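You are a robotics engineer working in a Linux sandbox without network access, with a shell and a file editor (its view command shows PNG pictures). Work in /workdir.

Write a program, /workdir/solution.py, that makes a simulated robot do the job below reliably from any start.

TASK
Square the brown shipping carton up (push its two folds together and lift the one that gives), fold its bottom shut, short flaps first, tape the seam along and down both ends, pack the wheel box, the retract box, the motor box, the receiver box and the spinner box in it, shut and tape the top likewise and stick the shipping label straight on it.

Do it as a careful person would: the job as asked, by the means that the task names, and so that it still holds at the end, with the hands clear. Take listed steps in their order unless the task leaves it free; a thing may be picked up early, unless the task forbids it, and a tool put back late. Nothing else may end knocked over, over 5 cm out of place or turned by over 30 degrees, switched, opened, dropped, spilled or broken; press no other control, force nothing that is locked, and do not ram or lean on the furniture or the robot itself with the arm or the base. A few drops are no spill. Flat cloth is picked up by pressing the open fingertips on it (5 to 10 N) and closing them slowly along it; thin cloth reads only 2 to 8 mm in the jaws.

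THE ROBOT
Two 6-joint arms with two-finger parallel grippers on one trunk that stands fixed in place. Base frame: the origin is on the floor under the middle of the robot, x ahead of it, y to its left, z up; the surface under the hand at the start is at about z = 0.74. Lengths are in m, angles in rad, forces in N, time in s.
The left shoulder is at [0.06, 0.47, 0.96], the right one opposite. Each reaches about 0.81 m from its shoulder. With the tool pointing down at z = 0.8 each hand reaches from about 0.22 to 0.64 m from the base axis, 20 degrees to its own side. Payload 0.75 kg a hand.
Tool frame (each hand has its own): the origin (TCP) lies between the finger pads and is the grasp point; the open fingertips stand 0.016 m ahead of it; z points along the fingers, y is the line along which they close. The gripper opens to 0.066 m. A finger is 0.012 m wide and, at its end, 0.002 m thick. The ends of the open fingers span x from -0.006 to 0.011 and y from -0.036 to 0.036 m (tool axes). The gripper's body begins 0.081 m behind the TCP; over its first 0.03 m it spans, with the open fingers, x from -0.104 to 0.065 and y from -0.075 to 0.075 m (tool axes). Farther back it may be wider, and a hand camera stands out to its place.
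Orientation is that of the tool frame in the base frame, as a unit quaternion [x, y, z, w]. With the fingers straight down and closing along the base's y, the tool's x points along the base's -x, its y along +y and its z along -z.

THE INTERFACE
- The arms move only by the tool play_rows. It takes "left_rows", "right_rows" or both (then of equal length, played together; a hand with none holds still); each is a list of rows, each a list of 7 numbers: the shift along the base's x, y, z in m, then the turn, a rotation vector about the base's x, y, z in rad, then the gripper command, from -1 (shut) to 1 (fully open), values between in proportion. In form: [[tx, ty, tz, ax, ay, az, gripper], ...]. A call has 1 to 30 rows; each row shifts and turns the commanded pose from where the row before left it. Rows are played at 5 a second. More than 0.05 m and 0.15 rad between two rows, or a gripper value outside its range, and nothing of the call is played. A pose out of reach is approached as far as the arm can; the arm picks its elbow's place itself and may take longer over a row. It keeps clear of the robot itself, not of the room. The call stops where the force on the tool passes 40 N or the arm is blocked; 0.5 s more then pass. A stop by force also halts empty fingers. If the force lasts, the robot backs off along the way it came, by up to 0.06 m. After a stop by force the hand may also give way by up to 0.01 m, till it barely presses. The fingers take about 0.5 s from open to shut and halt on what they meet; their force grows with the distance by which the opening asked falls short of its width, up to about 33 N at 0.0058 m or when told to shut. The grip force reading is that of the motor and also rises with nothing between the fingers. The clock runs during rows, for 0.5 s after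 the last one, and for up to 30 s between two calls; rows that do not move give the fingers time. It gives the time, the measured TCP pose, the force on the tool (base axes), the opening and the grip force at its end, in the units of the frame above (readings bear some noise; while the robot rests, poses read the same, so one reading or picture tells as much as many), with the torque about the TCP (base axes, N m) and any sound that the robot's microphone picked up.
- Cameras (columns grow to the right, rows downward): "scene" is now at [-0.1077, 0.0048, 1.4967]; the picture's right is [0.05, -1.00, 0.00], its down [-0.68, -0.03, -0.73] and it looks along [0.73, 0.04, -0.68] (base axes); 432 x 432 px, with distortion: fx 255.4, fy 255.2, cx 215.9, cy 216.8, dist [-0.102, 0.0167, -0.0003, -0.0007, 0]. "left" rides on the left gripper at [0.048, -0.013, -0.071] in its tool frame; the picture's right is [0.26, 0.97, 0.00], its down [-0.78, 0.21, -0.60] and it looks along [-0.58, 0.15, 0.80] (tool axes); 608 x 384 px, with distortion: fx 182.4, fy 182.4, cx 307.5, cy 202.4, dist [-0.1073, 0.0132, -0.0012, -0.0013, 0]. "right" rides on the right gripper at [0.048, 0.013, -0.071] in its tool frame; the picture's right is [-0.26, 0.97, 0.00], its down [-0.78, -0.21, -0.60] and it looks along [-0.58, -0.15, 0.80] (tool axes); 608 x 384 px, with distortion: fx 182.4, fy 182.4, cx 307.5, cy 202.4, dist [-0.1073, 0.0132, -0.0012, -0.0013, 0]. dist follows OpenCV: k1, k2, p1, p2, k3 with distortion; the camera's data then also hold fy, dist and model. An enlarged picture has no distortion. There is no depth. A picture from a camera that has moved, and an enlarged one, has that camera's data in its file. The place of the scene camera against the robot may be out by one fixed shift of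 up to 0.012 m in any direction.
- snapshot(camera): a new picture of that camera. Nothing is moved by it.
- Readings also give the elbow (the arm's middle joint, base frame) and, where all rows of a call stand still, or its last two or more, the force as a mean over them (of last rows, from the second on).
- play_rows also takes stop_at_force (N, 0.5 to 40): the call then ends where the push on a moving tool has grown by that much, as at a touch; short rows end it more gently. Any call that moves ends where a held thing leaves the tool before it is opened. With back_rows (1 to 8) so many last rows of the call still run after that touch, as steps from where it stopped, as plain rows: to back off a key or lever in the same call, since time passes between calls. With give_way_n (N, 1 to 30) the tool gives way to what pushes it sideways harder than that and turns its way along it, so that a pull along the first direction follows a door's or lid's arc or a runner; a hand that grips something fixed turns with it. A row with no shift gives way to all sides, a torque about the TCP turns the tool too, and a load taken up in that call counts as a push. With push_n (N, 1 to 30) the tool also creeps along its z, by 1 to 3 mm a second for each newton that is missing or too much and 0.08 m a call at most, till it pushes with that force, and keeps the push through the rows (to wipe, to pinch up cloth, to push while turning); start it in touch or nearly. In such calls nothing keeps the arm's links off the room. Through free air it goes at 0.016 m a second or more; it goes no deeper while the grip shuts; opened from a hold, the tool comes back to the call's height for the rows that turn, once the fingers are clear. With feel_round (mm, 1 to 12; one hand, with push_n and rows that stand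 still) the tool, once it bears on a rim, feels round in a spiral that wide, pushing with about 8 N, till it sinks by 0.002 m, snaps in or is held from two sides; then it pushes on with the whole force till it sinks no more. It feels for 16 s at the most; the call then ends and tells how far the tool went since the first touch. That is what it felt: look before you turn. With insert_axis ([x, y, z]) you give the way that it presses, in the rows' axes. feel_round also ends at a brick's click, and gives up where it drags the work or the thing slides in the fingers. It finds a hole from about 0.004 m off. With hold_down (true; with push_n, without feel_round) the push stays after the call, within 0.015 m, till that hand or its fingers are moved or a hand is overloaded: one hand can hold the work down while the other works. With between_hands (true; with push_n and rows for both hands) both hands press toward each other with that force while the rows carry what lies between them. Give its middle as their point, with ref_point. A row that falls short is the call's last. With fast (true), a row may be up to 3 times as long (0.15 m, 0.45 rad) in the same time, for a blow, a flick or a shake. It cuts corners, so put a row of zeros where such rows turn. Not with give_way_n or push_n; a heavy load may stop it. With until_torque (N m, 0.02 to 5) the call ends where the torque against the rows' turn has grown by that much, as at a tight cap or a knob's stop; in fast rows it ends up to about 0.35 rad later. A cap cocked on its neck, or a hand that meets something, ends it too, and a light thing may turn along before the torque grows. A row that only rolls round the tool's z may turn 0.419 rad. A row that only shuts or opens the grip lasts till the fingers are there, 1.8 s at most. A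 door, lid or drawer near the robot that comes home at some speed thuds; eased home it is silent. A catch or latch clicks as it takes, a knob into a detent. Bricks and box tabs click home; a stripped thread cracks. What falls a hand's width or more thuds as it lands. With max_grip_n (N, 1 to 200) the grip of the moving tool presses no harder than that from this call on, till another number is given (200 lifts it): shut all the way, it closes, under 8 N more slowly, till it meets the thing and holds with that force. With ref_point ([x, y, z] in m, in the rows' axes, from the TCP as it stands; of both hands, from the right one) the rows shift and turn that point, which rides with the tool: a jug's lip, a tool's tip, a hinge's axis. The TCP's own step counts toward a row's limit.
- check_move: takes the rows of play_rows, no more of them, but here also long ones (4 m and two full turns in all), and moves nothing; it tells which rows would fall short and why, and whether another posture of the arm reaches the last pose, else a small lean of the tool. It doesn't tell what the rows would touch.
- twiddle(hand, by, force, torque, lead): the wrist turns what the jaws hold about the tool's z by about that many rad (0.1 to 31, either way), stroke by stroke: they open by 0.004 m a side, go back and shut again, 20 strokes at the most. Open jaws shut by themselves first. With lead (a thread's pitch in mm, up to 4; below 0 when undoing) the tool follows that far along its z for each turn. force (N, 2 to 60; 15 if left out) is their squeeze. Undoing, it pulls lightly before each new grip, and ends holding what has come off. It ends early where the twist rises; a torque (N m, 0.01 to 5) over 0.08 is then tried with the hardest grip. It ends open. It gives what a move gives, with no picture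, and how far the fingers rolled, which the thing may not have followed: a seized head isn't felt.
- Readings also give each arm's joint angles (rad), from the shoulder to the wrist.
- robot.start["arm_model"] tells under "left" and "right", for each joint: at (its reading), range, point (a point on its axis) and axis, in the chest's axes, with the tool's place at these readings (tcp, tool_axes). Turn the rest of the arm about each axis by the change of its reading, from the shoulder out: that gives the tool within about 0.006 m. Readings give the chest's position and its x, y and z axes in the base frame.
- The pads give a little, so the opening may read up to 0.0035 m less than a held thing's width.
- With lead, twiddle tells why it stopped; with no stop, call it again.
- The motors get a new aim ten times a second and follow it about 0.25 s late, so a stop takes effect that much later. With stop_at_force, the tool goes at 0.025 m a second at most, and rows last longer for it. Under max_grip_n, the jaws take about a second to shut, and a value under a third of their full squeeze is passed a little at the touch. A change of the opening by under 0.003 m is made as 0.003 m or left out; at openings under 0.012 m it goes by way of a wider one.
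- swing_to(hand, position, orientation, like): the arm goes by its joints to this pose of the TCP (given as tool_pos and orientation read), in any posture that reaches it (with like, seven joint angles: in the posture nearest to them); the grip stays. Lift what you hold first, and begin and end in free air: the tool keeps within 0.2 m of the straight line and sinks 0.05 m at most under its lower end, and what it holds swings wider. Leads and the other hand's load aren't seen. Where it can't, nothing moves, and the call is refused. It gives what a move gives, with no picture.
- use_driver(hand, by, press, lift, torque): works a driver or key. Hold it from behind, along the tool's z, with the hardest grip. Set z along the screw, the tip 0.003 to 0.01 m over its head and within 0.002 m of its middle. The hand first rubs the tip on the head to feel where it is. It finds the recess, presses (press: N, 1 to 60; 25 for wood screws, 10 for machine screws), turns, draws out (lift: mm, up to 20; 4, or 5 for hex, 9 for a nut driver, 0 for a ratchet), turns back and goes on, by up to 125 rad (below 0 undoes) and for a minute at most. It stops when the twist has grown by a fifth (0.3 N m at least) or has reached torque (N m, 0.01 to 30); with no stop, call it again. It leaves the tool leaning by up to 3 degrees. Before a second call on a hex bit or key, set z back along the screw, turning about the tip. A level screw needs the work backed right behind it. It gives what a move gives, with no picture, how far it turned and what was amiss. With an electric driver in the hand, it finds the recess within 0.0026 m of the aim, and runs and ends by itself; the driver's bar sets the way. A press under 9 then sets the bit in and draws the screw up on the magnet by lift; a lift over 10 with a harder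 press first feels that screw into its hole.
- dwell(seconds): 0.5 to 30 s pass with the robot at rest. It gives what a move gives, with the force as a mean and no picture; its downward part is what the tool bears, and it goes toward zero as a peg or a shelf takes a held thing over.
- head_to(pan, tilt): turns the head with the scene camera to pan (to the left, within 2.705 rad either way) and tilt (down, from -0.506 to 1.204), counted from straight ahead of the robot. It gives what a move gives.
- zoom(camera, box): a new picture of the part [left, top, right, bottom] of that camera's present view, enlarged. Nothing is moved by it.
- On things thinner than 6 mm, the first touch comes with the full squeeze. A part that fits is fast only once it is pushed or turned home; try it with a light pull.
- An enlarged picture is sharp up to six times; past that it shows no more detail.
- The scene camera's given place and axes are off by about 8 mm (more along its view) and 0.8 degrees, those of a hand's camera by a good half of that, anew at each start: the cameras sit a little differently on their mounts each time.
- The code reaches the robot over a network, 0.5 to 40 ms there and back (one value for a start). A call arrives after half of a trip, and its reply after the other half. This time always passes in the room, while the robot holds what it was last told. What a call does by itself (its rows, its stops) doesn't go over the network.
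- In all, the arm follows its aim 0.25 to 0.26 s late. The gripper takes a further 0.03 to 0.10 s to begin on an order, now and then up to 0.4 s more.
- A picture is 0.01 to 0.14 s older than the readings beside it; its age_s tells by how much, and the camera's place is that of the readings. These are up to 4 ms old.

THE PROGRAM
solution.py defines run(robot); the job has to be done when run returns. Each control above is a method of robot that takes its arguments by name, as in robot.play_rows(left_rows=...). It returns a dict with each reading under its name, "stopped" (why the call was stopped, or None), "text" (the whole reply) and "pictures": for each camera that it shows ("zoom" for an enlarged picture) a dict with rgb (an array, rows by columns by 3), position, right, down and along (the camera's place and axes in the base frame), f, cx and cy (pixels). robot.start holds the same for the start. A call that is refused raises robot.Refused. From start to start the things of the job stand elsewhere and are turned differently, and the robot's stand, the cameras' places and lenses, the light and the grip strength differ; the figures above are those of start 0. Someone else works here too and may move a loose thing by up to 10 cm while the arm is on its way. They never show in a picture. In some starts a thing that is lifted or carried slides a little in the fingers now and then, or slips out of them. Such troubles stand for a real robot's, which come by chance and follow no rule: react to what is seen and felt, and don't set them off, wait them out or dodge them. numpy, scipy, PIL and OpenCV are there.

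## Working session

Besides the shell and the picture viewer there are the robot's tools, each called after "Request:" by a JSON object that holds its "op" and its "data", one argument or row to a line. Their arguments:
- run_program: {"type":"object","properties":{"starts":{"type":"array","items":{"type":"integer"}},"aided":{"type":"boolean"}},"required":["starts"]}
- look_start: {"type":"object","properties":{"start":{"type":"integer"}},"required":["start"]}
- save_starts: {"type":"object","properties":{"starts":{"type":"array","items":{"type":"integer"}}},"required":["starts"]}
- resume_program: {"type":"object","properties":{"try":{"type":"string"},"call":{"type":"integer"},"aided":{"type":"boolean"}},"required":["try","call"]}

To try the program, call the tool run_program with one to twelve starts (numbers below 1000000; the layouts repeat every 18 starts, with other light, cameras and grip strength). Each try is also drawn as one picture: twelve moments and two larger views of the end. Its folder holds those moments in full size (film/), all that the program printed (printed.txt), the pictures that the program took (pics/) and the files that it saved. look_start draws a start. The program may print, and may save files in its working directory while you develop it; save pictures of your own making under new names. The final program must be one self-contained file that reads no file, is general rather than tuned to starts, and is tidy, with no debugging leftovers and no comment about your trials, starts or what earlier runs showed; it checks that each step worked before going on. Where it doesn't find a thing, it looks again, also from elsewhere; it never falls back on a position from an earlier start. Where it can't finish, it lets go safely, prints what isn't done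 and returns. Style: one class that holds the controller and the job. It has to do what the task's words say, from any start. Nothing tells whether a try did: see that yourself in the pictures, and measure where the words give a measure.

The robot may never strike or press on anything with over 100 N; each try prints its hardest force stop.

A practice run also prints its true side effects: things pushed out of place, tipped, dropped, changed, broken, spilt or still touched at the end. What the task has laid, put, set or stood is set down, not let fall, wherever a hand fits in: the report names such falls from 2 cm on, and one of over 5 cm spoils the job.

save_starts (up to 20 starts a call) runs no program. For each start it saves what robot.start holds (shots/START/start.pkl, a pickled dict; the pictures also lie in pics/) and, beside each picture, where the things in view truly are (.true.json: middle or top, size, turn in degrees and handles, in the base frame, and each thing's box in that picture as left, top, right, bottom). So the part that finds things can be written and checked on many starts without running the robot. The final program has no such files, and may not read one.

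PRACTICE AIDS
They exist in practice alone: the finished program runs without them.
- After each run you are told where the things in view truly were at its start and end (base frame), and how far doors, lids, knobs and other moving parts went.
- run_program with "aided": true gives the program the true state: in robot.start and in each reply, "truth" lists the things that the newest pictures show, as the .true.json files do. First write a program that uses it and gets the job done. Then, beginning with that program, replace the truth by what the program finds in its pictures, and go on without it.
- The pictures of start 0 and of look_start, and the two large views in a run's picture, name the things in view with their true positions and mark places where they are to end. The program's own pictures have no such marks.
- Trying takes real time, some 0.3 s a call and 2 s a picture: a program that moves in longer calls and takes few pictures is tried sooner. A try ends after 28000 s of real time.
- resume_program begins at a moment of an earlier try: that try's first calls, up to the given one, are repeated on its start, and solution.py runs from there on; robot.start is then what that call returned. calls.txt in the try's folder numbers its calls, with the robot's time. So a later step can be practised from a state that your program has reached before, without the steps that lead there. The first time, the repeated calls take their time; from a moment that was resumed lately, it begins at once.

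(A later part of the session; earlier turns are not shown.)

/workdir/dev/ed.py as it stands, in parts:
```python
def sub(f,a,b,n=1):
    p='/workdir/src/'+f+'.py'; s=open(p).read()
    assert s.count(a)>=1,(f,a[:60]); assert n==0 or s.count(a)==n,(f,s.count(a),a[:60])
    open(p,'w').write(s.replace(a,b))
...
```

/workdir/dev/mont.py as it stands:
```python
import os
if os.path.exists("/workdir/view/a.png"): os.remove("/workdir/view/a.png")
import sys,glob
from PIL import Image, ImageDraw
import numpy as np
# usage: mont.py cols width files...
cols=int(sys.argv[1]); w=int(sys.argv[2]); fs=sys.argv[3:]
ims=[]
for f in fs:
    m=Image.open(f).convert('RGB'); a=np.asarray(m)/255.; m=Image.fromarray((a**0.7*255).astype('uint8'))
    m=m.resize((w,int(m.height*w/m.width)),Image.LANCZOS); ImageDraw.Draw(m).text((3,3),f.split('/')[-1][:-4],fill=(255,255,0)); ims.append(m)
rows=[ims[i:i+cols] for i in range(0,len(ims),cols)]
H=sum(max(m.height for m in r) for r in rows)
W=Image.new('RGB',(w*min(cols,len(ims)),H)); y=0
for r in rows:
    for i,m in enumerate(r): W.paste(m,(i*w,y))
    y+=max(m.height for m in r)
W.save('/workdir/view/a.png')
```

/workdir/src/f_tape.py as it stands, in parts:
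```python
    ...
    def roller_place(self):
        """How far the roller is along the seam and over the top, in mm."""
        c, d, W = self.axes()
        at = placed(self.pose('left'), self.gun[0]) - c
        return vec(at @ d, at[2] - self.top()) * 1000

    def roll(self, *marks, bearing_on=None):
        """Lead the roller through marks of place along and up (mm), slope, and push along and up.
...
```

```bash
cd /workdir; for d in runs/11[4-6]_start*; do echo == $d; grep -v '^ *$' $d/printed.txt | sed 's/lw=92//' | cut -c1-150 | paste -sd' ' | sed 's/ \[/\n[/g' | tr -s ' '; done; python3 dev/mont.py 4 400 runs/115_start61/z0.png runs/115_start61/z1.png runs/114_start61/z2.png runs/116_start61/z2.png
```

```text
== runs/114_start61
[185] 0 | s 138 w 1 z -61 phi 24 tau 0.0 yaw -2.7 err 5,-15,-13 g 22
[187] 133,-48,24,-5,0 F 17,6,-6 | s 138 w -4 z -76 phi 30 tau 3.1 yaw -1.8 err 12,-11,-22 g 24 : in 362,70,921 yaw 42
[189] 133,-48,30,-5,0 F 18,5,-6 | s 139 w -5 z -75 phi 36 tau 2.9 yaw -1.3 err 15,-11,-22 g 24 : in 362,70,921 yaw 42
[191] 133,-48,36,-5,0 F 14,4,-6 | s 138 w -4 z -74 phi 41 tau 3.1 yaw -0.9 err 16,-10,-19 g 24 : in 362,70,921 yaw 42 <192 play_rows> heard: snap
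[193] 133,-48,42,-5,0 F 17,3,-5 | s 139 w -3 z -72 phi 47 tau 3.0 yaw -0.7 err 19,-10,-17 g 24 : in 362,70,921 yaw 42
== runs/115_start61
[185] 0 | s 138 w 1 z -61 phi 24 tau 0.0 yaw -2.7 err 5,-15,-13 g 22
[187] 136,-48,30,-1,0 F 15,1,-6 | s 140 w -9 z -70 phi 34 tau 1.1 yaw -4.7 err 10,-13,-14 g 22 : true 365,72,876 yaw 42
[189] 136,-48,42,-1,0 F 13,-0,-5 | s 138 w -11 z -66 phi 45 tau 2.0 yaw -4.1 err 11,-13,-12 g 23 : true 365,72,876 yaw 42
[191] 136,-48,50,-1,0 F 14,-0,-2 | s 142 w -10 z -63 phi 53 tau 3.0 yaw -2.9 err 13,-13,-10 g 23 : true 365,72,876 yaw 42
[195] 136,-58,54,-2,0 F 14,1,-1 | s 151 w -5 z -70 phi 58 tau 3.0 yaw -1.3 err 16,-8,-11 g 22 : in 362,70,921 yaw 42
[197] 136,-68,54,-2,0 F 4,3,3 | s 154 w -3 z -76 phi 58 tau 3.0 yaw -1.3 err 14,-5,-10 g 22 : in 362,70,921 yaw 42
[199] 136,-78,54,-2,0 F 7,5,4 | s 158 w -2 z -83 phi 57 tau 3.0 yaw -1.3 err 14,-4,-9 g 22 : in 362,70,921 yaw 42
[201] 136,-88,54,-2,0 F 7,7,6 | s 163 w -1 z -91 phi 57 tau 3.0 yaw -1.3 err 14,-2,-10 g 23 : in 362,70,921 yaw 42
== runs/116_start61
[185] 0 | s 138 w 1 z -61 phi 24 tau 0.0 yaw -2.7 err 5,-15,-13 g 22
[187] 136,-48,30,-1,0 F 15,1,-6 | s 140 w -9 z -70 phi 34 tau 1.1 yaw -4.7 err 10,-13,-14 g 22 : true 365,72,876 yaw 42
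[189] 136,-48,42,-1,0 F 13,-0,-5 | s 138 w -11 z -66 phi 45 tau 2.0 yaw -4.1 err 11,-13,-12 g 23 : true 365,72,876 yaw 42
[191] 136,-48,50,-1,0 F 14,0,-2 | s 144 w -11 z -65 phi 54 tau 3.1 yaw -3.6 err 14,-13,-12 g 23 : true 365,72,876 yaw 42
[193] 143,-48,52,0,0 F 2,-0,-8 | s 153 w -8 z -69 phi 56 tau 1.9 yaw -4.2 err 16,-12,-11 g 23 : true 365,72,876 yaw 42
[195] 153,-48,52,0,0 F -10,0,-6 | s 160 w -8 z -63 phi 55 tau 2.9 yaw -3.8 err 13,-14,-9 g 23 : true 365,72,876 yaw 42
[197] 163,-48,52,0,0 F -10,2,-6 | s 173 w -8 z -64 phi 56 tau 3.0 yaw -3.4 err 14,-12,-10 g 22 : true 365,72,876 yaw 42
[199] 173,-48,52,0,0 F -11,2,-5 | s 180 w -8 z -64 phi 56 tau 3.0 yaw -3.4 err 14,-12,-9 g 22 : true 365,72,876 yaw 42
[201] 183,-48,52,0,0 F -11,1,-6 | s 192 w -9 z -65 phi 56 tau 2.9 yaw -3.7 err 13,-13,-11 g 22 : true 365,72,876 yaw 42
[203] 193,-48,52,0,0 F -11,2,-6 | s 202 w -9 z -64 phi 56 tau 3.0 yaw -3.4 err 14,-13,-9 g 22 : true 365,72,876 yaw 42
[205] 203,-48,52,0,0 F -12,0,-6 | s 214 w -9 z -64 phi 56 tau 2.9 yaw -3.8 err 16,-13,-10 g 22 : true 365,72,876 yaw 42
[207] 213,-48,52,0,0 F -12,0,-7 | s 222 w -9 z -63 phi 56 tau 3.0 yaw -3.4 err 14,-12,-9 g 22 : true 365,72,876 yaw 42
```

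View /workdir/view/a.png

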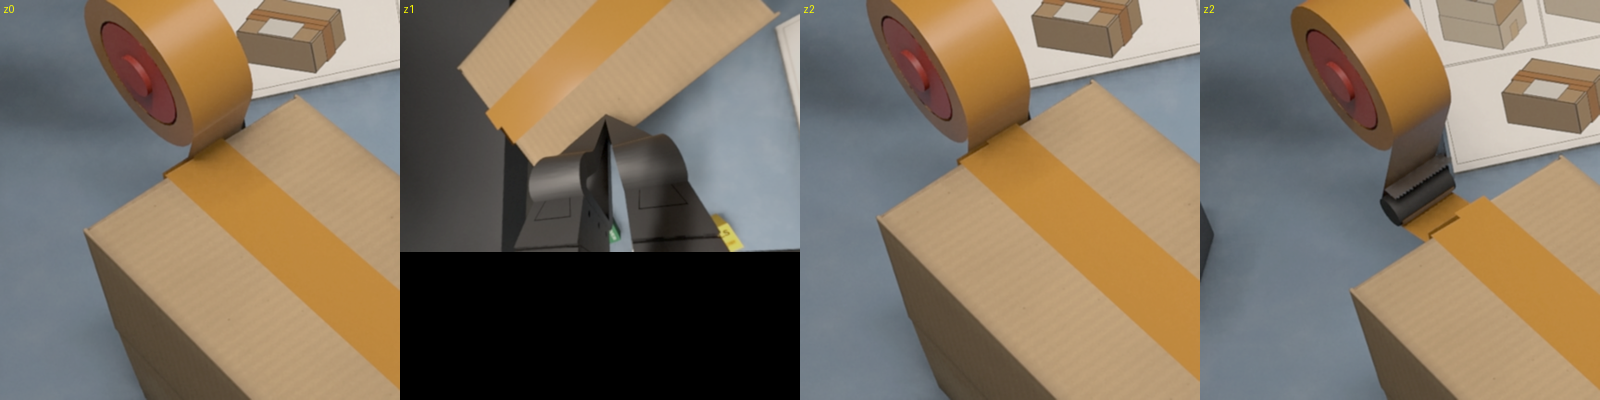

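```bash
cd /workdir; for f in runs/10[0-8]_start*/printed.txt; do grep -h 'heard.*snap' $f | sed 's/ play_rows>//; s/heard: //; s/  <//' | tr '\n' ';' | sed "s|^|$(echo $f | cut -c6-16) |"; echo; done | grep snap | cut -c1-140
```

```text
100_start48 341 snap;
100_start49 242 snap;
100_start50 237 snap;686 snap, rip;688 snap;
100_start51 229 snap;685 snap, rip;687 snap;
100_start52 273 snap;705 snap;
100_start53 245 snap;777 snap, rip;779 snap;
100_start54 243 snap;
100_start55 238 snap;655 snap;735 snap;816 snap;896 snap;975 snap;
100_start56 248 snap;649 snap, rip;
100_start57 240 snap;653 snap;
100_start58 242 snap;680 snap, rip;682 snap;
100_start59 222 snap, rip;237 snap;321 snap;694 snap, rip;708 snap, rip;711 snap, rip;713 snap;789 snap, rip;791 snap;
103_start56 669 snap;
108_start60 247 snap, rip;261 snap;346 snap;
108_start61 244 snap;
108_start62 242 snap;762 snap, rip;764 snap;
108_start63 248 snap;
108_start64 245 snap;
108_start65 241 snap;
108_start66 260 snap;688 snap, rip;690 snap;
108_start67 242 snap;716 snap, rip;718 snap;
108_start68 245 snap;720 snap, rip;733 snap;797 snap, rip;800 snap, rip;802 snap;
108_start69 231 snap;704 snap, rip;706 snap;
108_start70 262 snap;
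108_start71 249 snap;
```

```bash
cd /workdir && wc -l src/*.py && cat src/f_tape.py
```

```text
  173 src/a_geometry.py
  229 src/b_vision.py
  237 src/c_arms.py
  156 src/d_sight.py
  416 src/e_carton.py
  224 src/f_tape.py
  227 src/g_pack.py
  112 src/h_label.py
   61 src/y_job.py
    4 src/z_run.py
 1839 total

    # Tape

    def fit_gun(self, camera, x, y, yaws):
        """Pose of the tape gun that lies on the table with its roll near x, y; None if it is not seen there."""
        def pose_of(place):
            return compose(flat_pose(*place, TABLE + 0.029), (-ROLL, np.eye(3)))

        view = self.look(camera, vec(x, y, TABLE), 0.5)
        place, quality = self.locate(gun_layers(), [view], pose_of, [vec(x, y, yaw) for yaw in yaws], vec(0.02, 0.02, 20))
        return pose_of(place) if quality > 0.5 else None

    def find_gun(self):
        self.park('left')
        for camera in ('scene', 'left'):
            spots = self.patches(self.look(camera), 'gun', TABLE + 0.05, 0.035)[:4]
            for x, y in sorted(spots, key=lambda spot: -spot[1]):
                if lay := self.fit_gun(camera, x, y, range(0, 360, 45)):
                    return lay
        raise RuntimeError('the tape gun is not found')

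    def grip_gun(self, upright=False):
        """Grip the gun where it lies, and give its pose."""
        def hand(rise):
            return shifted(gun_grasp(lay, 12 if upright or cramped(lay) else GUN_LEAN), Z * rise)

        for _ in range(4):
            lay = self.find_gun()
            self.jaws['left'] = 0.7
            self.travel(left=hand(0.1))
            last, lay = lay, self.fit_gun('left', *placed(lay, ROLL)[:2], [bearing(lay[1] @ X)])
            if not lay or not alike(lay, last):
                continue
            for shift, rise in ((0.03, 0.045), (0.015, 0)):
                self.glide(shift, left=hand(rise))
                self.settle('left')
            self.grip(5, left=-1)
            self.relax('left')
            if self.holds_gun():
                return lay
            self.release_gun()
        raise RuntimeError('the tape gun cannot be gripped')

    def holds_gun(self):
        return 0.014 < self.gap('left') < 0.03

    def release_gun(self):
        self.grip(left=0.7)
        self.relax('left')
        self.glide(left=[shifted(self.target('left'), Z * rise) for rise in (0.03, 0.15)])

    def slide_gun(self, lay, goal):
        self.glide(0.012, {'left': Z * 2}, left=[compose(compose(goal, invert(lay)), self.target('left'))] * 2)
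        self.release_gun()

    def take_gun(self):
        """Lift the gun; one that lies too near the trunk for the leaning hand is slid forward first."""
        lay = self.grip_gun()
        self.gun_home = self.gun_home or lay
        if cramped(lay):
            self.slide_gun(lay, shifted(lay, X * (0.39 - placed(lay, GUN_PINCH)[0])))
            lay = self.grip_gun()
        self.gun_place, self.gun = lay, compose(invert(gun_grasp(lay)), lay)
        self.glide(left=self.gun_path())

    def gun_path(self, least=0.0):
        """From the table till the gun hangs, at least this high: the handle rises first, so that its weight does not twist it."""
        p, R = self.gun_place
        return [gun_grasp((p + vec((x - p[0]) * share, 0, max(rise, least)), R @ turn(Y, angle)))
                for angle, x, share, rise in ((20, 0.57, 0.4, 0.012), (40, 0.535, 0.8, 0.025), (60, 0.465, 1, 0.045), (70, 0.375, 1, 0.12))]

    def return_gun(self):
        """Lay the gun down, with room for it to have swung in the fingers, and see that it lies as it did before."""
        self.relax('left')
        if self.gun and self.holds_gun():
            self.travel(left=self.gun_path()[-1])
            self.glide(left=self.gun_path(0.065)[::-1] + [shifted(gun_grasp(self.gun_place), Z * rise) for rise in (0.04, 0.012)])
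            self.settle('left', within=0.004, tries=1)
            self.gun = None
            self.glide(0.006, {'left': -Z * 2}, left=gun_grasp(self.gun_place))
            self.release_gun()
        self.gun = None
        self.insist(lambda: self.slide_gun(self.grip_gun(upright=True), self.gun_home),
                    lambda: alike(self.find_gun(), self.gun_home), 'the tape gun is not back in its place')
        self.gun_home = None

    def feel_gun(self):
        """Show the gun to the scene camera to see how it sits in the fingers."""
        def pose_of(x):
            return compose(self.gun, (pad + x[:3] - spin(x[3:]) @ pad, spin(x[3:])))

        self.travel(left=self.roller(0.08, 0.93 - self.top(), 48, 0.2))
        self.settle('left', within=0.004)
        hand, pad = self.pose('left'), invert(self.gun)[0]
        view = self.look('scene', placed(compose(hand, self.gun), ROLL), 0.45)
        x, quality = self.locate(gun_layers(), [view], lambda x: compose(hand, pose_of(x)),
                                 [vec(slid, 0, 0, 0, twist, 0) for slid in (0, 0.02) for twist in (-0.15, 0, 0.15)],
                                 vec(0.008, 0.0005, 0.005, 0.005, 0.12, 0.005))
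        if quality < 0.4 or not self.holds_gun():
            raise RuntimeError('the tape gun is not in the hand')
        self.gun = pose_of(x)

    def roller(self, along, rise, slope, aside=0.0):
        """The left hand's pose for the roller along the seam and over the top, the handle at a slope to the seam."""
        c, d, W = self.axes()
        spot = c + d * along + W * aside + Z * (self.top() + rise)
        slopes, most = (slope - np.arange(12), 0.588) if slope > 75 else (slope + np.arange(6), 0.598)
        poses = [compose((spot, frame(W, x=-d * cos(a) - Z * sin(a))), invert(self.gun)) for a in slopes]
        return next((pose for pose in poses if stretch('left', pose) < most), poses[-1])

    def side_hold(self, rise):
        c, d, W = self.axes()
        way = heading(self.place[2] - 115)
        return tip_at(c - d * 0.02 - W * 0.065 + Z * (self.top() + rise), leaning(way * 35, x=-way), 0.003)

    def roller_place(self):
        """How far the roller is along the seam and over the top, in mm."""
        c, d, W = self.axes()
        at = placed(self.pose('left'), self.gun[0]) - c
        return vec(at @ d, at[2] - self.top()) * 1000

    def roll(self, *marks, bearing_on=None):
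        """Lead the roller through marks of place along and up (mm), slope, and push along and up.

        Where it bears on a wall (0) or on the top (1), that part of its place is taken as felt, so that the push is true.
        """
        d = self.axes()[1]
        for *place, slope, onward, upward in marks:
            if bearing_on is not None:
                place[bearing_on] += np.clip(self.roller_place() - place, -20, 20)[bearing_on]
            self.glide(0.01, {'left': d * onward + Z * upward}, left=self.roller(*vec(*place) / 1000, slope))
        return self.roller_place()

    def tape_near_end(self):
        """Roll up the near wall and set the roller down just beyond the edge, for the tape bridges only a short gap."""
        self.glide(left=[self.roller(*mark) for mark in ((-0.1, 0.02, 85, 0.19), (-0.17, 0, 95, 0.12), (-0.16, -0.025, 104), (-0.15, -0.04, 111))])
        self.settle('left', tries=2)
        self.heard = ''
        self.roll((-136, -40, 112, 3, 0))
        wall = self.roll((-136, -40, 112, 4, 0), bearing_on=0)[0]
        self.roll((wall, -20, 110, 4, 1), (wall, -5, 108, 4, 1))
        if 'rip' not in self.heard:
            self.glide(left=self.roller(-0.16, 0, 104))
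            raise RuntimeError('the tape does not take hold on the near wall')
        for rise in (28, 40):
            self.roll((wall, rise - 18, 106, 3.5, 1), (wall, rise - 7, 104, 3, 1), (-103, rise, 102, 0.5, 1), (-103, 25, 102, 0, 0))
            self.settle('left', within=0.003, tries=2)
            along, over = self.roll((-103, 10, 102, 0, -5))
            self.relax('left')
            if along > -121 and over > -8:
                return
        raise RuntimeError('the roller does not get over the near edge')

    def tape_along(self):
        """The roller holds the flaps from here on, so the right hand makes way and holds the carton at its side."""
        self.relax('right')
        self.glide(right=self.seam_hold(0.03))
        self.jaws['right'] = -1
        self.glide(right=[self.side_hold(0.03), self.side_hold(0.008)])
        self.settle('right')
        self.glide(0.01, {'right': -Z * 10}, right=self.side_hold(0))
        self.roll((-85, 10, 100, 1, -7), (-45, 10, 90, 1, -7), (30, 10, 75, 1, -7), (95, 10, 50, 1, -7), bearing_on=1)

    def tape_far_end(self):
        """Roll down the far wall and tilt the gun till its blade cuts."""
        self.roll((125, 12, 40, 0, -6))
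        for out, down in ((140, -20), (148, -25), (155, -30)):
            if self.roll((out, 2, 32, 0, -2), (out, down, 24, 0, 0))[1] < -5:
                self.roll((136, down, 20, -3, 0))
                if self.roll((136, down - 2, 20, -3, 0), (136, -32, 18, -3, 0), bearing_on=0)[1] < -18:
                    break
        else:
            raise RuntimeError('the roller does not get down the far wall')
        self.strips.append('snap' not in self.heard)
        self.heard = ''
        for rise in (-38, -46):
            if 'snap' not in self.heard:
                self.roll((136, rise, 18, -3, 0), bearing_on=0)
        wall, rise = self.roller_place()
        for slope in range(30, 80, 6):
            if 'snap' not in self.heard:
                self.roll((wall + 3, rise, slope, -1, 0))
        self.roll((170, -45, 45, 0, 0))
        self.glide(left=[self.roller(0.17, 0.03, 65), self.roller(0.12, 0.03, 75, 0.17)])

    def tape_seam(self):
        """Tape the held flaps: up the near wall, along the seam and down the far wall."""
        self.bring_to_tape_place()
        self.hold_long_flaps()
        self.take_gun()
        self.feel_gun()
        self.tape_near_end()
        self.tape_along()
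        self.tape_far_end()
        self.rise(self.top() + 0.06, 'right')
        self.park('right')
        self.return_gun()
        self.survey(flaps=15)

    def tape_shows(self, view, marks):
        """Whether the tape, which is redder than the board, is seen at these places along the seam and over the top."""
        def redness(*asides):
            pixels = project(view, line + W * vec(*asides)[:, None, None])
            return np.median(sample(view['rgb'][..., 0], pixels) / (sample(view['rgb'][..., 1], pixels) + 0.001), axis=0)

        c, d, W = self.axes()
        line = np.array([c + d * along + Z * (self.top() + rise) for along, rise in marks])
        return redness(-0.008, 0, 0.008) > 1.04 * redness(-0.06, -0.05, 0.05, 0.06)

    def taped(self):
        """Whether the long flaps lie shut under a whole strip, or two, that covers the seam and goes down both walls."""
        if self.upper[::2].min() < 80 or not (any(self.strips) or len(self.strips) > 1):
            return False
        c, d, W = self.axes()
        near, far = ([(side * (LONG + BOARD), -down) for down in (0.012, 0.02, 0.028)] for side in (-1, 1))
        seam = [(along, 0) for along in np.linspace(-0.112, 0.104, 25)]
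        self.travel(left=(c + d * 0.22 + W * 0.02 + Z * (self.top() + 0.03), leaning(W * 15, x=d)))
        behind = self.look('left', c + d * LONG + Z * (self.top() - 0.03), 0.2)
        self.park('left')
        return self.tape_shows(behind, far).all() and self.tape_shows(self.look('scene', self.middle(), 0.4), seam + near).all()

    def seal(self):
        self.insist(self.tape_seam, self.taped, 'the seam is not taped')
        self.strips = []
```

```bash
cd /workdir && cat src/c_arms.py && cat dev/whole.sh && cat dev/fc.py
```

```text
# Where the carton is worked on: x, y and the way of its seam.
FLAT_X = 0.445
STAND_PLACE = vec(0.375, 0.02, 90)
TAPE_PLACE = vec(0.37, 0.06, 41)
TURN_PLACE = vec(0.38, 0.02, 47)

# Two stacks that leave the near short flap room to swing. For each box: the box under it, how far behind
# its middle it is held, and its middle along the seam with the hand's lean, as it sinks and as it is let go.
STOWAGE = {'wheel': (None, 0.016, (0.04, 28), (0.072, 30)), 'retract': ('wheel', 0.016, (0.04, 28), (0.072, 30)),
           'motor': (None, 0.0, (-0.022, 15), (-0.008, 18)), 'receiver': ('retract', 0.012, (0.04, 28), (0.072, 31)),
           'spinner': ('motor', 0.0, (-0.012, 18), (0.007, 18))}

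# Angles that the right, far, left and near flap may spring back to; the last three are left by a fold that has failed.
FLAP_STATES = np.array([[0, 0, 0, 0], [0, 35, 0, 35], [0, 95, 0, 95], [48, 90, 48, 90], [90, 90, 90, 90], [-15, 0, -15, 0],
                        [48, 90, 0, 90], [0, 90, 48, 90], [0, 55, 0, 90]], float)

# Joint angles from which the hand cameras look at the flat carton.
OUTLOOKS = np.array([[0.5, 0.6, 1.0, 0.35, 1.7, -0.3], [0.0, 0.33, 1.7, 0.74, 1.38, -1.36], [0.27, 0.34, 1.76, 0.68, 1.11, -2.1],
                     [0.55, -0.04, 2.2, 0.52, 0.51, -1.02], [0.75, 0.17, 1.9, 0.0, 0.67, 0.22], [0.65, 0.09, 2.0, -0.05, 0.66, 1.36],
                     [1.1, 0.06, 1.76, -0.55, 1.17, 1.13], [0.62, 0.5, 1.1, -0.08, 1.62, 1.3]])


class Packer:
    def __init__(self, robot):
        self.robot = robot
        self.now = robot.start
        self.bias = {h: np.zeros(6) for h in HANDS}  # true joint angles less their readings
        self.trim = {h: np.zeros(6) for h in HANDS}  # lead of the aim that carries the load
        self.lead = {h: np.zeros(6) for h in HANDS}  # lead of the aim that overcomes friction
        self.aim = {h: self.reading(h) for h in HANDS}  # what the motors were last told
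        self.goal = {h: self.joints(h) for h in HANDS}  # where the joints are meant to be
        self.jaws = {h: 1.0 for h in HANDS}
        self.heard = ''
        self.adrift = set()  # hands whose aim the robot has cut short
        self.gain = {c: np.ones(3) for c in CAMERAS}  # white balance
        self.slip = {c: np.zeros(6) for c in CAMERAS}  # errors of the cameras on their mounts
        self.lens = {}
        self.stance = 'lying'
        self.place = vec(0.42, 0.01, 90, 2)  # the carton's x, y, way of its seam and angle between its walls
        self.gun = None  # the tape gun's pose in the left hand
        self.gun_home = self.gun_place = None  # where it belongs while it is away, and where it was lifted from
        self.strips = []  # for each strip of tape on the seam, whether it was heard to stay whole
        self.packed = set()
        self.box = None  # the held box's name, its pose in the right hand, and the hand's pose where it picked it up
        self.label = 'on its feeder'  # later 'held', then 'laid'
        self.upper, self.lower = np.zeros(4), np.zeros(4)  # angles of the carton's flaps
        self.expected = []  # the state that the carton is being brought into, till it is seen

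    # Arms

    def call(self, name, **arguments):
        reply = getattr(self.robot, name)(**arguments)
        if 'left_tool_pos' in reply:
            self.now = reply
        self.heard += ' '.join(line for line in reply['text'].splitlines() if line.startswith('heard'))
        return reply

    def reading(self, hand):
        return np.array(self.now[hand + '_tool_pos']), Rotation.from_quat(self.now[hand + '_orientation']).as_matrix()

    def joints(self, hand):
        return np.delete(self.now[hand + '_joint angles'], 2) + self.bias[hand]

    def pose(self, hand):
        return forward(hand, self.joints(hand))

    def target(self, hand):
        return forward(hand, self.goal[hand])

    def gap(self, hand):
        return self.now[hand + '_finger_gap']

    def laden(self, hand):
        return self.box if hand == 'right' else self.gun or self.label == 'held'

    def span(self):
        """The distance between the two hands' fingertips."""
        left, right = (placed(self.pose(h), Z * TIP) for h in HANDS)
        return np.linalg.norm(left - right)

    def solve(self, hand, pose):
        """Joint angles for the pose, or for one a little short of it where the arm is stretched."""
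        for most in np.arange(0.603, 0.55, -0.003):
            reached = within_reach(hand, pose, most)
            if np.linalg.norm(reached[0] - pose[0]) < 0.03 and (q := inverse(hand, reached)) is not None:
                return q
        raise RuntimeError(f'the {hand} hand cannot reach {pose[0].round(3)}')

    def drive(self, paths, push={}, again=4):
        """Play lists of joint angles, one per hand, with the leads for load and friction added.

        A nearly straight elbow is moved slowly, since its friction reads as a great force there.
        """
        rows, stages = {h: [] for h in paths}, []
        last, gaps = {h: self.joints(h) for h in paths}, {h: self.gap(h) for h in paths}
        for i in range(max(map(len, paths.values()))):
            aims, parts = {}, 1
            for h, path in paths.items():
                q = self.goal[h] = path[min(i, len(path) - 1)]
                way = q - last[h]
                self.lead[h] = np.where(np.abs(way) > 0.002, FRICTION * np.sign(way), self.lead[h] * (i > 0))
                last[h] = q
                parts = max(parts, int(abs(way[2]) / (0.02 + 0.3 * max(q[2] - 0.5, 0) ** 2)))
                lead = self.trim[h] + self.lead[h] + self.strain(h, push.get(h, np.zeros(3)))
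                aims[h] = forward(h, np.clip(q - self.bias[h] + lead, LOW, HIGH))
            parts = max(parts, *(steps(self.aim[h], aims[h], 0.049, 0.147) for h in paths))
            stages += [i] * parts
            for h in paths:
                rows[h] += [[*map(float, offset(self.aim[h], aims[h]) / parts), float(self.jaws[h])]] * parts
                self.aim[h] = aims[h]
        for first in range(0, len(stages), 30):
            reply = self.call('play_rows', **{h + '_rows': rows[h][first:first + 30] for h in paths})
            reason = reply['stopped']
            if 'hand out of reach' in reply['text']:
                self.adrift |= set(paths)
                if any(np.linalg.norm(self.reading(h)[0] - self.aim[h][0]) > 0.03 for h in paths):
                    reason = reason or 'out of reach'
            if reason:
                self.adrift |= set(paths)
                self.aim.update({h: self.reading(h) for h in paths})
                row = re.search(r'row (\d+).*left the tool', reason)
                if row and again and all(self.gap(h) > 0.3 * gaps[h] - 0.0003 for h in paths):
                    i = stages[first + int(row[1]) - 1]
                    return self.drive({h: path[min(i, len(path) - 1):] for h, path in paths.items()}, push, again - 1)
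                self.goal.update({h: self.joints(h) for h in paths})
                self.relax(*paths)
                raise RuntimeError(f'a move was cut short ({reason})')

    def route(self, paths, shift, angle):
        """Joint angles along straight lines through lists of poses, in step for both hands."""
        paths = {h: path if isinstance(path, list) else [path] for h, path in paths.items()}
        here = {h: self.target(h) for h in paths}
        out = {h: [] for h in paths}
        for i in range(max(map(len, paths.values()))):
            there = {h: path[min(i, len(path) - 1)] for h, path in paths.items()}
            count = max(steps(here[h], there[h], shift, angle) for h in paths)
            for h in paths:
                out[h] += [self.solve(h, between(here[h], there[h], (k + 1) / count)) for k in range(count)]
            here = there
        return out

    def glide(self, shift=0.03, push={}, **paths):
        """Move along straight lines through poses, without feedback on the way; `push` gives forces to put on."""
        self.drive(self.route(paths, shift, 0.12), push)

    def travel(self, **poses):
        """Move through free air, joint by joint, without dipping."""
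        def joints_at(t):
            q = q0 + (q1 - q0) * t
            passing = forward(h, q)
            dip = between(self.target(h), forward(h, q1), t)[0][2] - passing[0][2]
            return np.r_[arm_angles(h, within_reach(h, shifted(passing, Z * dip), 0.6)), q[3:]] if dip > 0.002 else q

        paths = {}
        for h, pose in poses.items():
            q0, q1 = self.goal[h], self.solve(h, pose)
            marks = [forward(h, joints_at(t)) for t in np.linspace(0, 1, 11)]
            count = max(steps(a, b, 0.004, 0.013) for a, b in zip(marks, marks[1:]))
            paths[h] = [joints_at((k + 1) / count) for k in range(count)]
        self.drive(paths)

    def learn_load(self, hand):
        """Take over as load whatever part of the joints' lag friction cannot explain."""
        q = inverse(hand, self.aim[hand])
        if q is not None:
            lag = q + self.bias[hand] - self.joints(hand) - self.strain(hand, np.zeros(3))
            self.trim[hand] = np.clip(np.clip(self.trim[hand], lag - FRICTION, lag + FRICTION), -MAX_TRIM, MAX_TRIM)

    def strain(self, hand, push):
        """How far the joints give under a push of the fingertips or the roller, and under the gun's weight."""
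        J, R = jacobian(hand, self.goal[hand]), self.target(hand)[1]
        loads = [(Z * TIP, push)]
        if hand == 'left' and self.gun:
            loads = [(self.gun[0], push), (placed(self.gun, GUN_CENTRE), Z * GUN_WEIGHT)]
        return sum(np.r_[force, np.cross(R @ point, force)] for point, force in loads) @ J / STIFFNESS

    def relax(self, *hands):
        for h in hands:
            self.trim[h] = np.zeros(6)

    def creep(self, shift, **paths):
        """Move through poses in short steps, making up for the load."""
        route = self.route(paths, shift, shift * 10)
        for qs in zip(*route.values()):
            for h in route:
                self.learn_load(h)
            self.drive({h: [q] for h, q in zip(route, qs)})

    def miss(self, hand):
        return offset(self.target(hand), self.pose(hand))

    def settle(self, *hands, within=0.002, tries=4):
        for _ in range(tries):
            late = [h for h in hands if np.linalg.norm(self.miss(h) * vec(1, 1, 1, 0.1, 0.1, 0.1)) > within]
            if not late:
                return
            for h in late:
                self.learn_load(h)
            self.drive({h: [self.goal[h]] for h in late})

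    def grip(self, rows=3, most=200, **jaws):
        self.jaws.update(jaws)
        self.call('play_rows', max_grip_n=most, **{h + '_rows': [[0.0] * 6 + [float(g)]] * rows for h, g in jaws.items()})

    def swing(self, hand, pose):
        """Give the motors a fresh aim."""
        q = self.goal[hand] = self.solve(hand, pose)
        self.adrift.discard(hand)
        p, R = self.aim[hand] = forward(hand, q - self.bias[hand])
        self.call('swing_to', hand=hand, position=p.tolist(), orientation=Rotation.from_matrix(R).as_quat().tolist(),
                  like=np.insert(q - self.bias[hand], 2, 0).tolist())

    def rise(self, height, *hands):
        """Lift the hands straight up; where a wrist cannot keep the hand's way, it stays as it is."""
        self.relax(*hands)
        paths = {}
        for h in hands:
            q = self.goal[h]
            while (pose := forward(h, q))[0][2] < height - 0.01 and len(paths.setdefault(h, [])) < 15:
                pose = within_reach(h, shifted(pose, Z * min(0.04, height - pose[0][2])), max(0.57, stretch(h, pose) - 0.005))
                new = inverse(h, pose)
                q = np.r_[arm_angles(h, pose), q[3:]] if new is None or new[4] < 0.2 or np.abs(new - q).max() > 0.6 else new
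                paths[h].append(q)
        if paths:
            self.drive(paths)

    def park(self, *hands):
        """Out of the way, with the hand cameras facing the middle of the table."""
        self.relax(*hands)
        self.jaws.update({h: 1 for h in hands if not self.laden(h)})
        poses = {h: (vec(0.33, 0.38 * SIDE[h], 1.06), frame(-Z, x=Y * SIDE[h])) for h in hands}
        self.travel(**poses)
        for h in hands:
            if h in self.adrift or np.abs(self.joints(h) - self.goal[h]).max() > 0.4:
                self.swing(h, poses[h])
#!/bin/bash
cd /workdir; cat dev/p1.py dev/full.py > dev/m8.py; printf 'def main(robot,S):\n    s=Dev(robot); S.append(s); job(s)\n' >> dev/m8.py;  bash dev/mk.sh dev/m8.py | grep -v 'left q'
import glob,pickle,sys,os,re
exec(''.join(open(f).read() for f in sorted(glob.glob('/workdir/src/[a-y]_*.py'))))
G=invert(gun_grasp((np.zeros(3),np.eye(3))))
for run in sorted(sum((glob.glob(f'/workdir/runs/{a}_start*') for a in sys.argv[1].split(',')),[])):
    if not os.path.exists(run+'/log2.pkl'): continue
    txt=open(run+'/printed.txt').read().splitlines(); log=pickle.load(open(run+'/log2.pkl','rb'))
    heard={int(m[1]):m[2] for l in txt if (m:=re.match(r'\s+<(\d+) play_rows>.*heard: (.*)',l))}
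    for nm,n0 in [(l.split()[1],int(l.split()[2])) for l in txt if l.startswith('SAVED') and 'hold' in l]:
        d=pickle.load(open(f'{run}/{nm}.state','rb')); s=Packer.__new__(Packer); s.__dict__.update(d); c,D,W=s.axes(); o=[]
        for n,aim,goal,r in log:
            if n0<n<n0+75 and r['left_grip_force']>10:
                g=compose(forward('left',np.delete(r['left_joint angles'],2)+d['bias']['left']),G); p=g[0]-c; h=-g[1][:,0]; phi=np.degrees(np.arctan2(h[2],h@D))
                if p@D>0.118 and abs(p@W)<0.03 and p[2]<s.top()-0.012:
                    o.append(f"{p@D*1e3:.0f},{(p[2]-s.top())*1e3:.0f}/{phi:.0f}"+('r' if 'rip' in heard.get(n,'') else '')+('*' if 'snap' in heard.get(n,'') else ''))
        print(run[14:].replace('start',''),s.stance[0],' '.join(o[:16]))
```

```bash
cd /workdir && grep -h "heard" runs/116_start61/printed.txt | head -20; cat > /tmp/e.py <<'EOF'
exec(open('dev/ed.py').read())
sub('f_tape','''        for rise in (-38, -46):
            if 'snap' not in self.heard:
                self.roll((136, rise, 18, -3, 0), bearing_on=0)
        wall, rise = self.roller_place()
        for slope in range(30, 80, 6):
            if 'snap' not in self.heard:
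                self.roll((wall + 3, rise, slope, -1, 0))
''','''        for rise in (-38, -46):
            if 'snap' not in self.heard:
                self.roll((136, rise, 18, -3, 0), bearing_on=0)
        wall, rise = self.roller_place()
        for slope in range(24, 73, 6):
            if self.heard.rfind('snap') <= self.heard.rfind('rip'):
                self.roll((wall, rise, slope, -2 - slope / 12, 0))
''')
EOF
python /tmp/e.py && grep -n "slope / 12" src/f_tape.py && bash dev/whole.sh | tail -5
```

```text
182:                self.roll((wall, rise, slope, -2 - slope / 12, 0))
dry ok 573
```

```bash
cd /workdir && cat runs/108_start6*/printed.txt | grep -o "heard:.*" | sed 's/[0-9.]\+/N/g' | sort | uniq -c | sort -rn | head -20
```

```text
    130 heard: rip
     33 heard: rip, rip
     17 heard: snap
      8 heard: snap, rip
```

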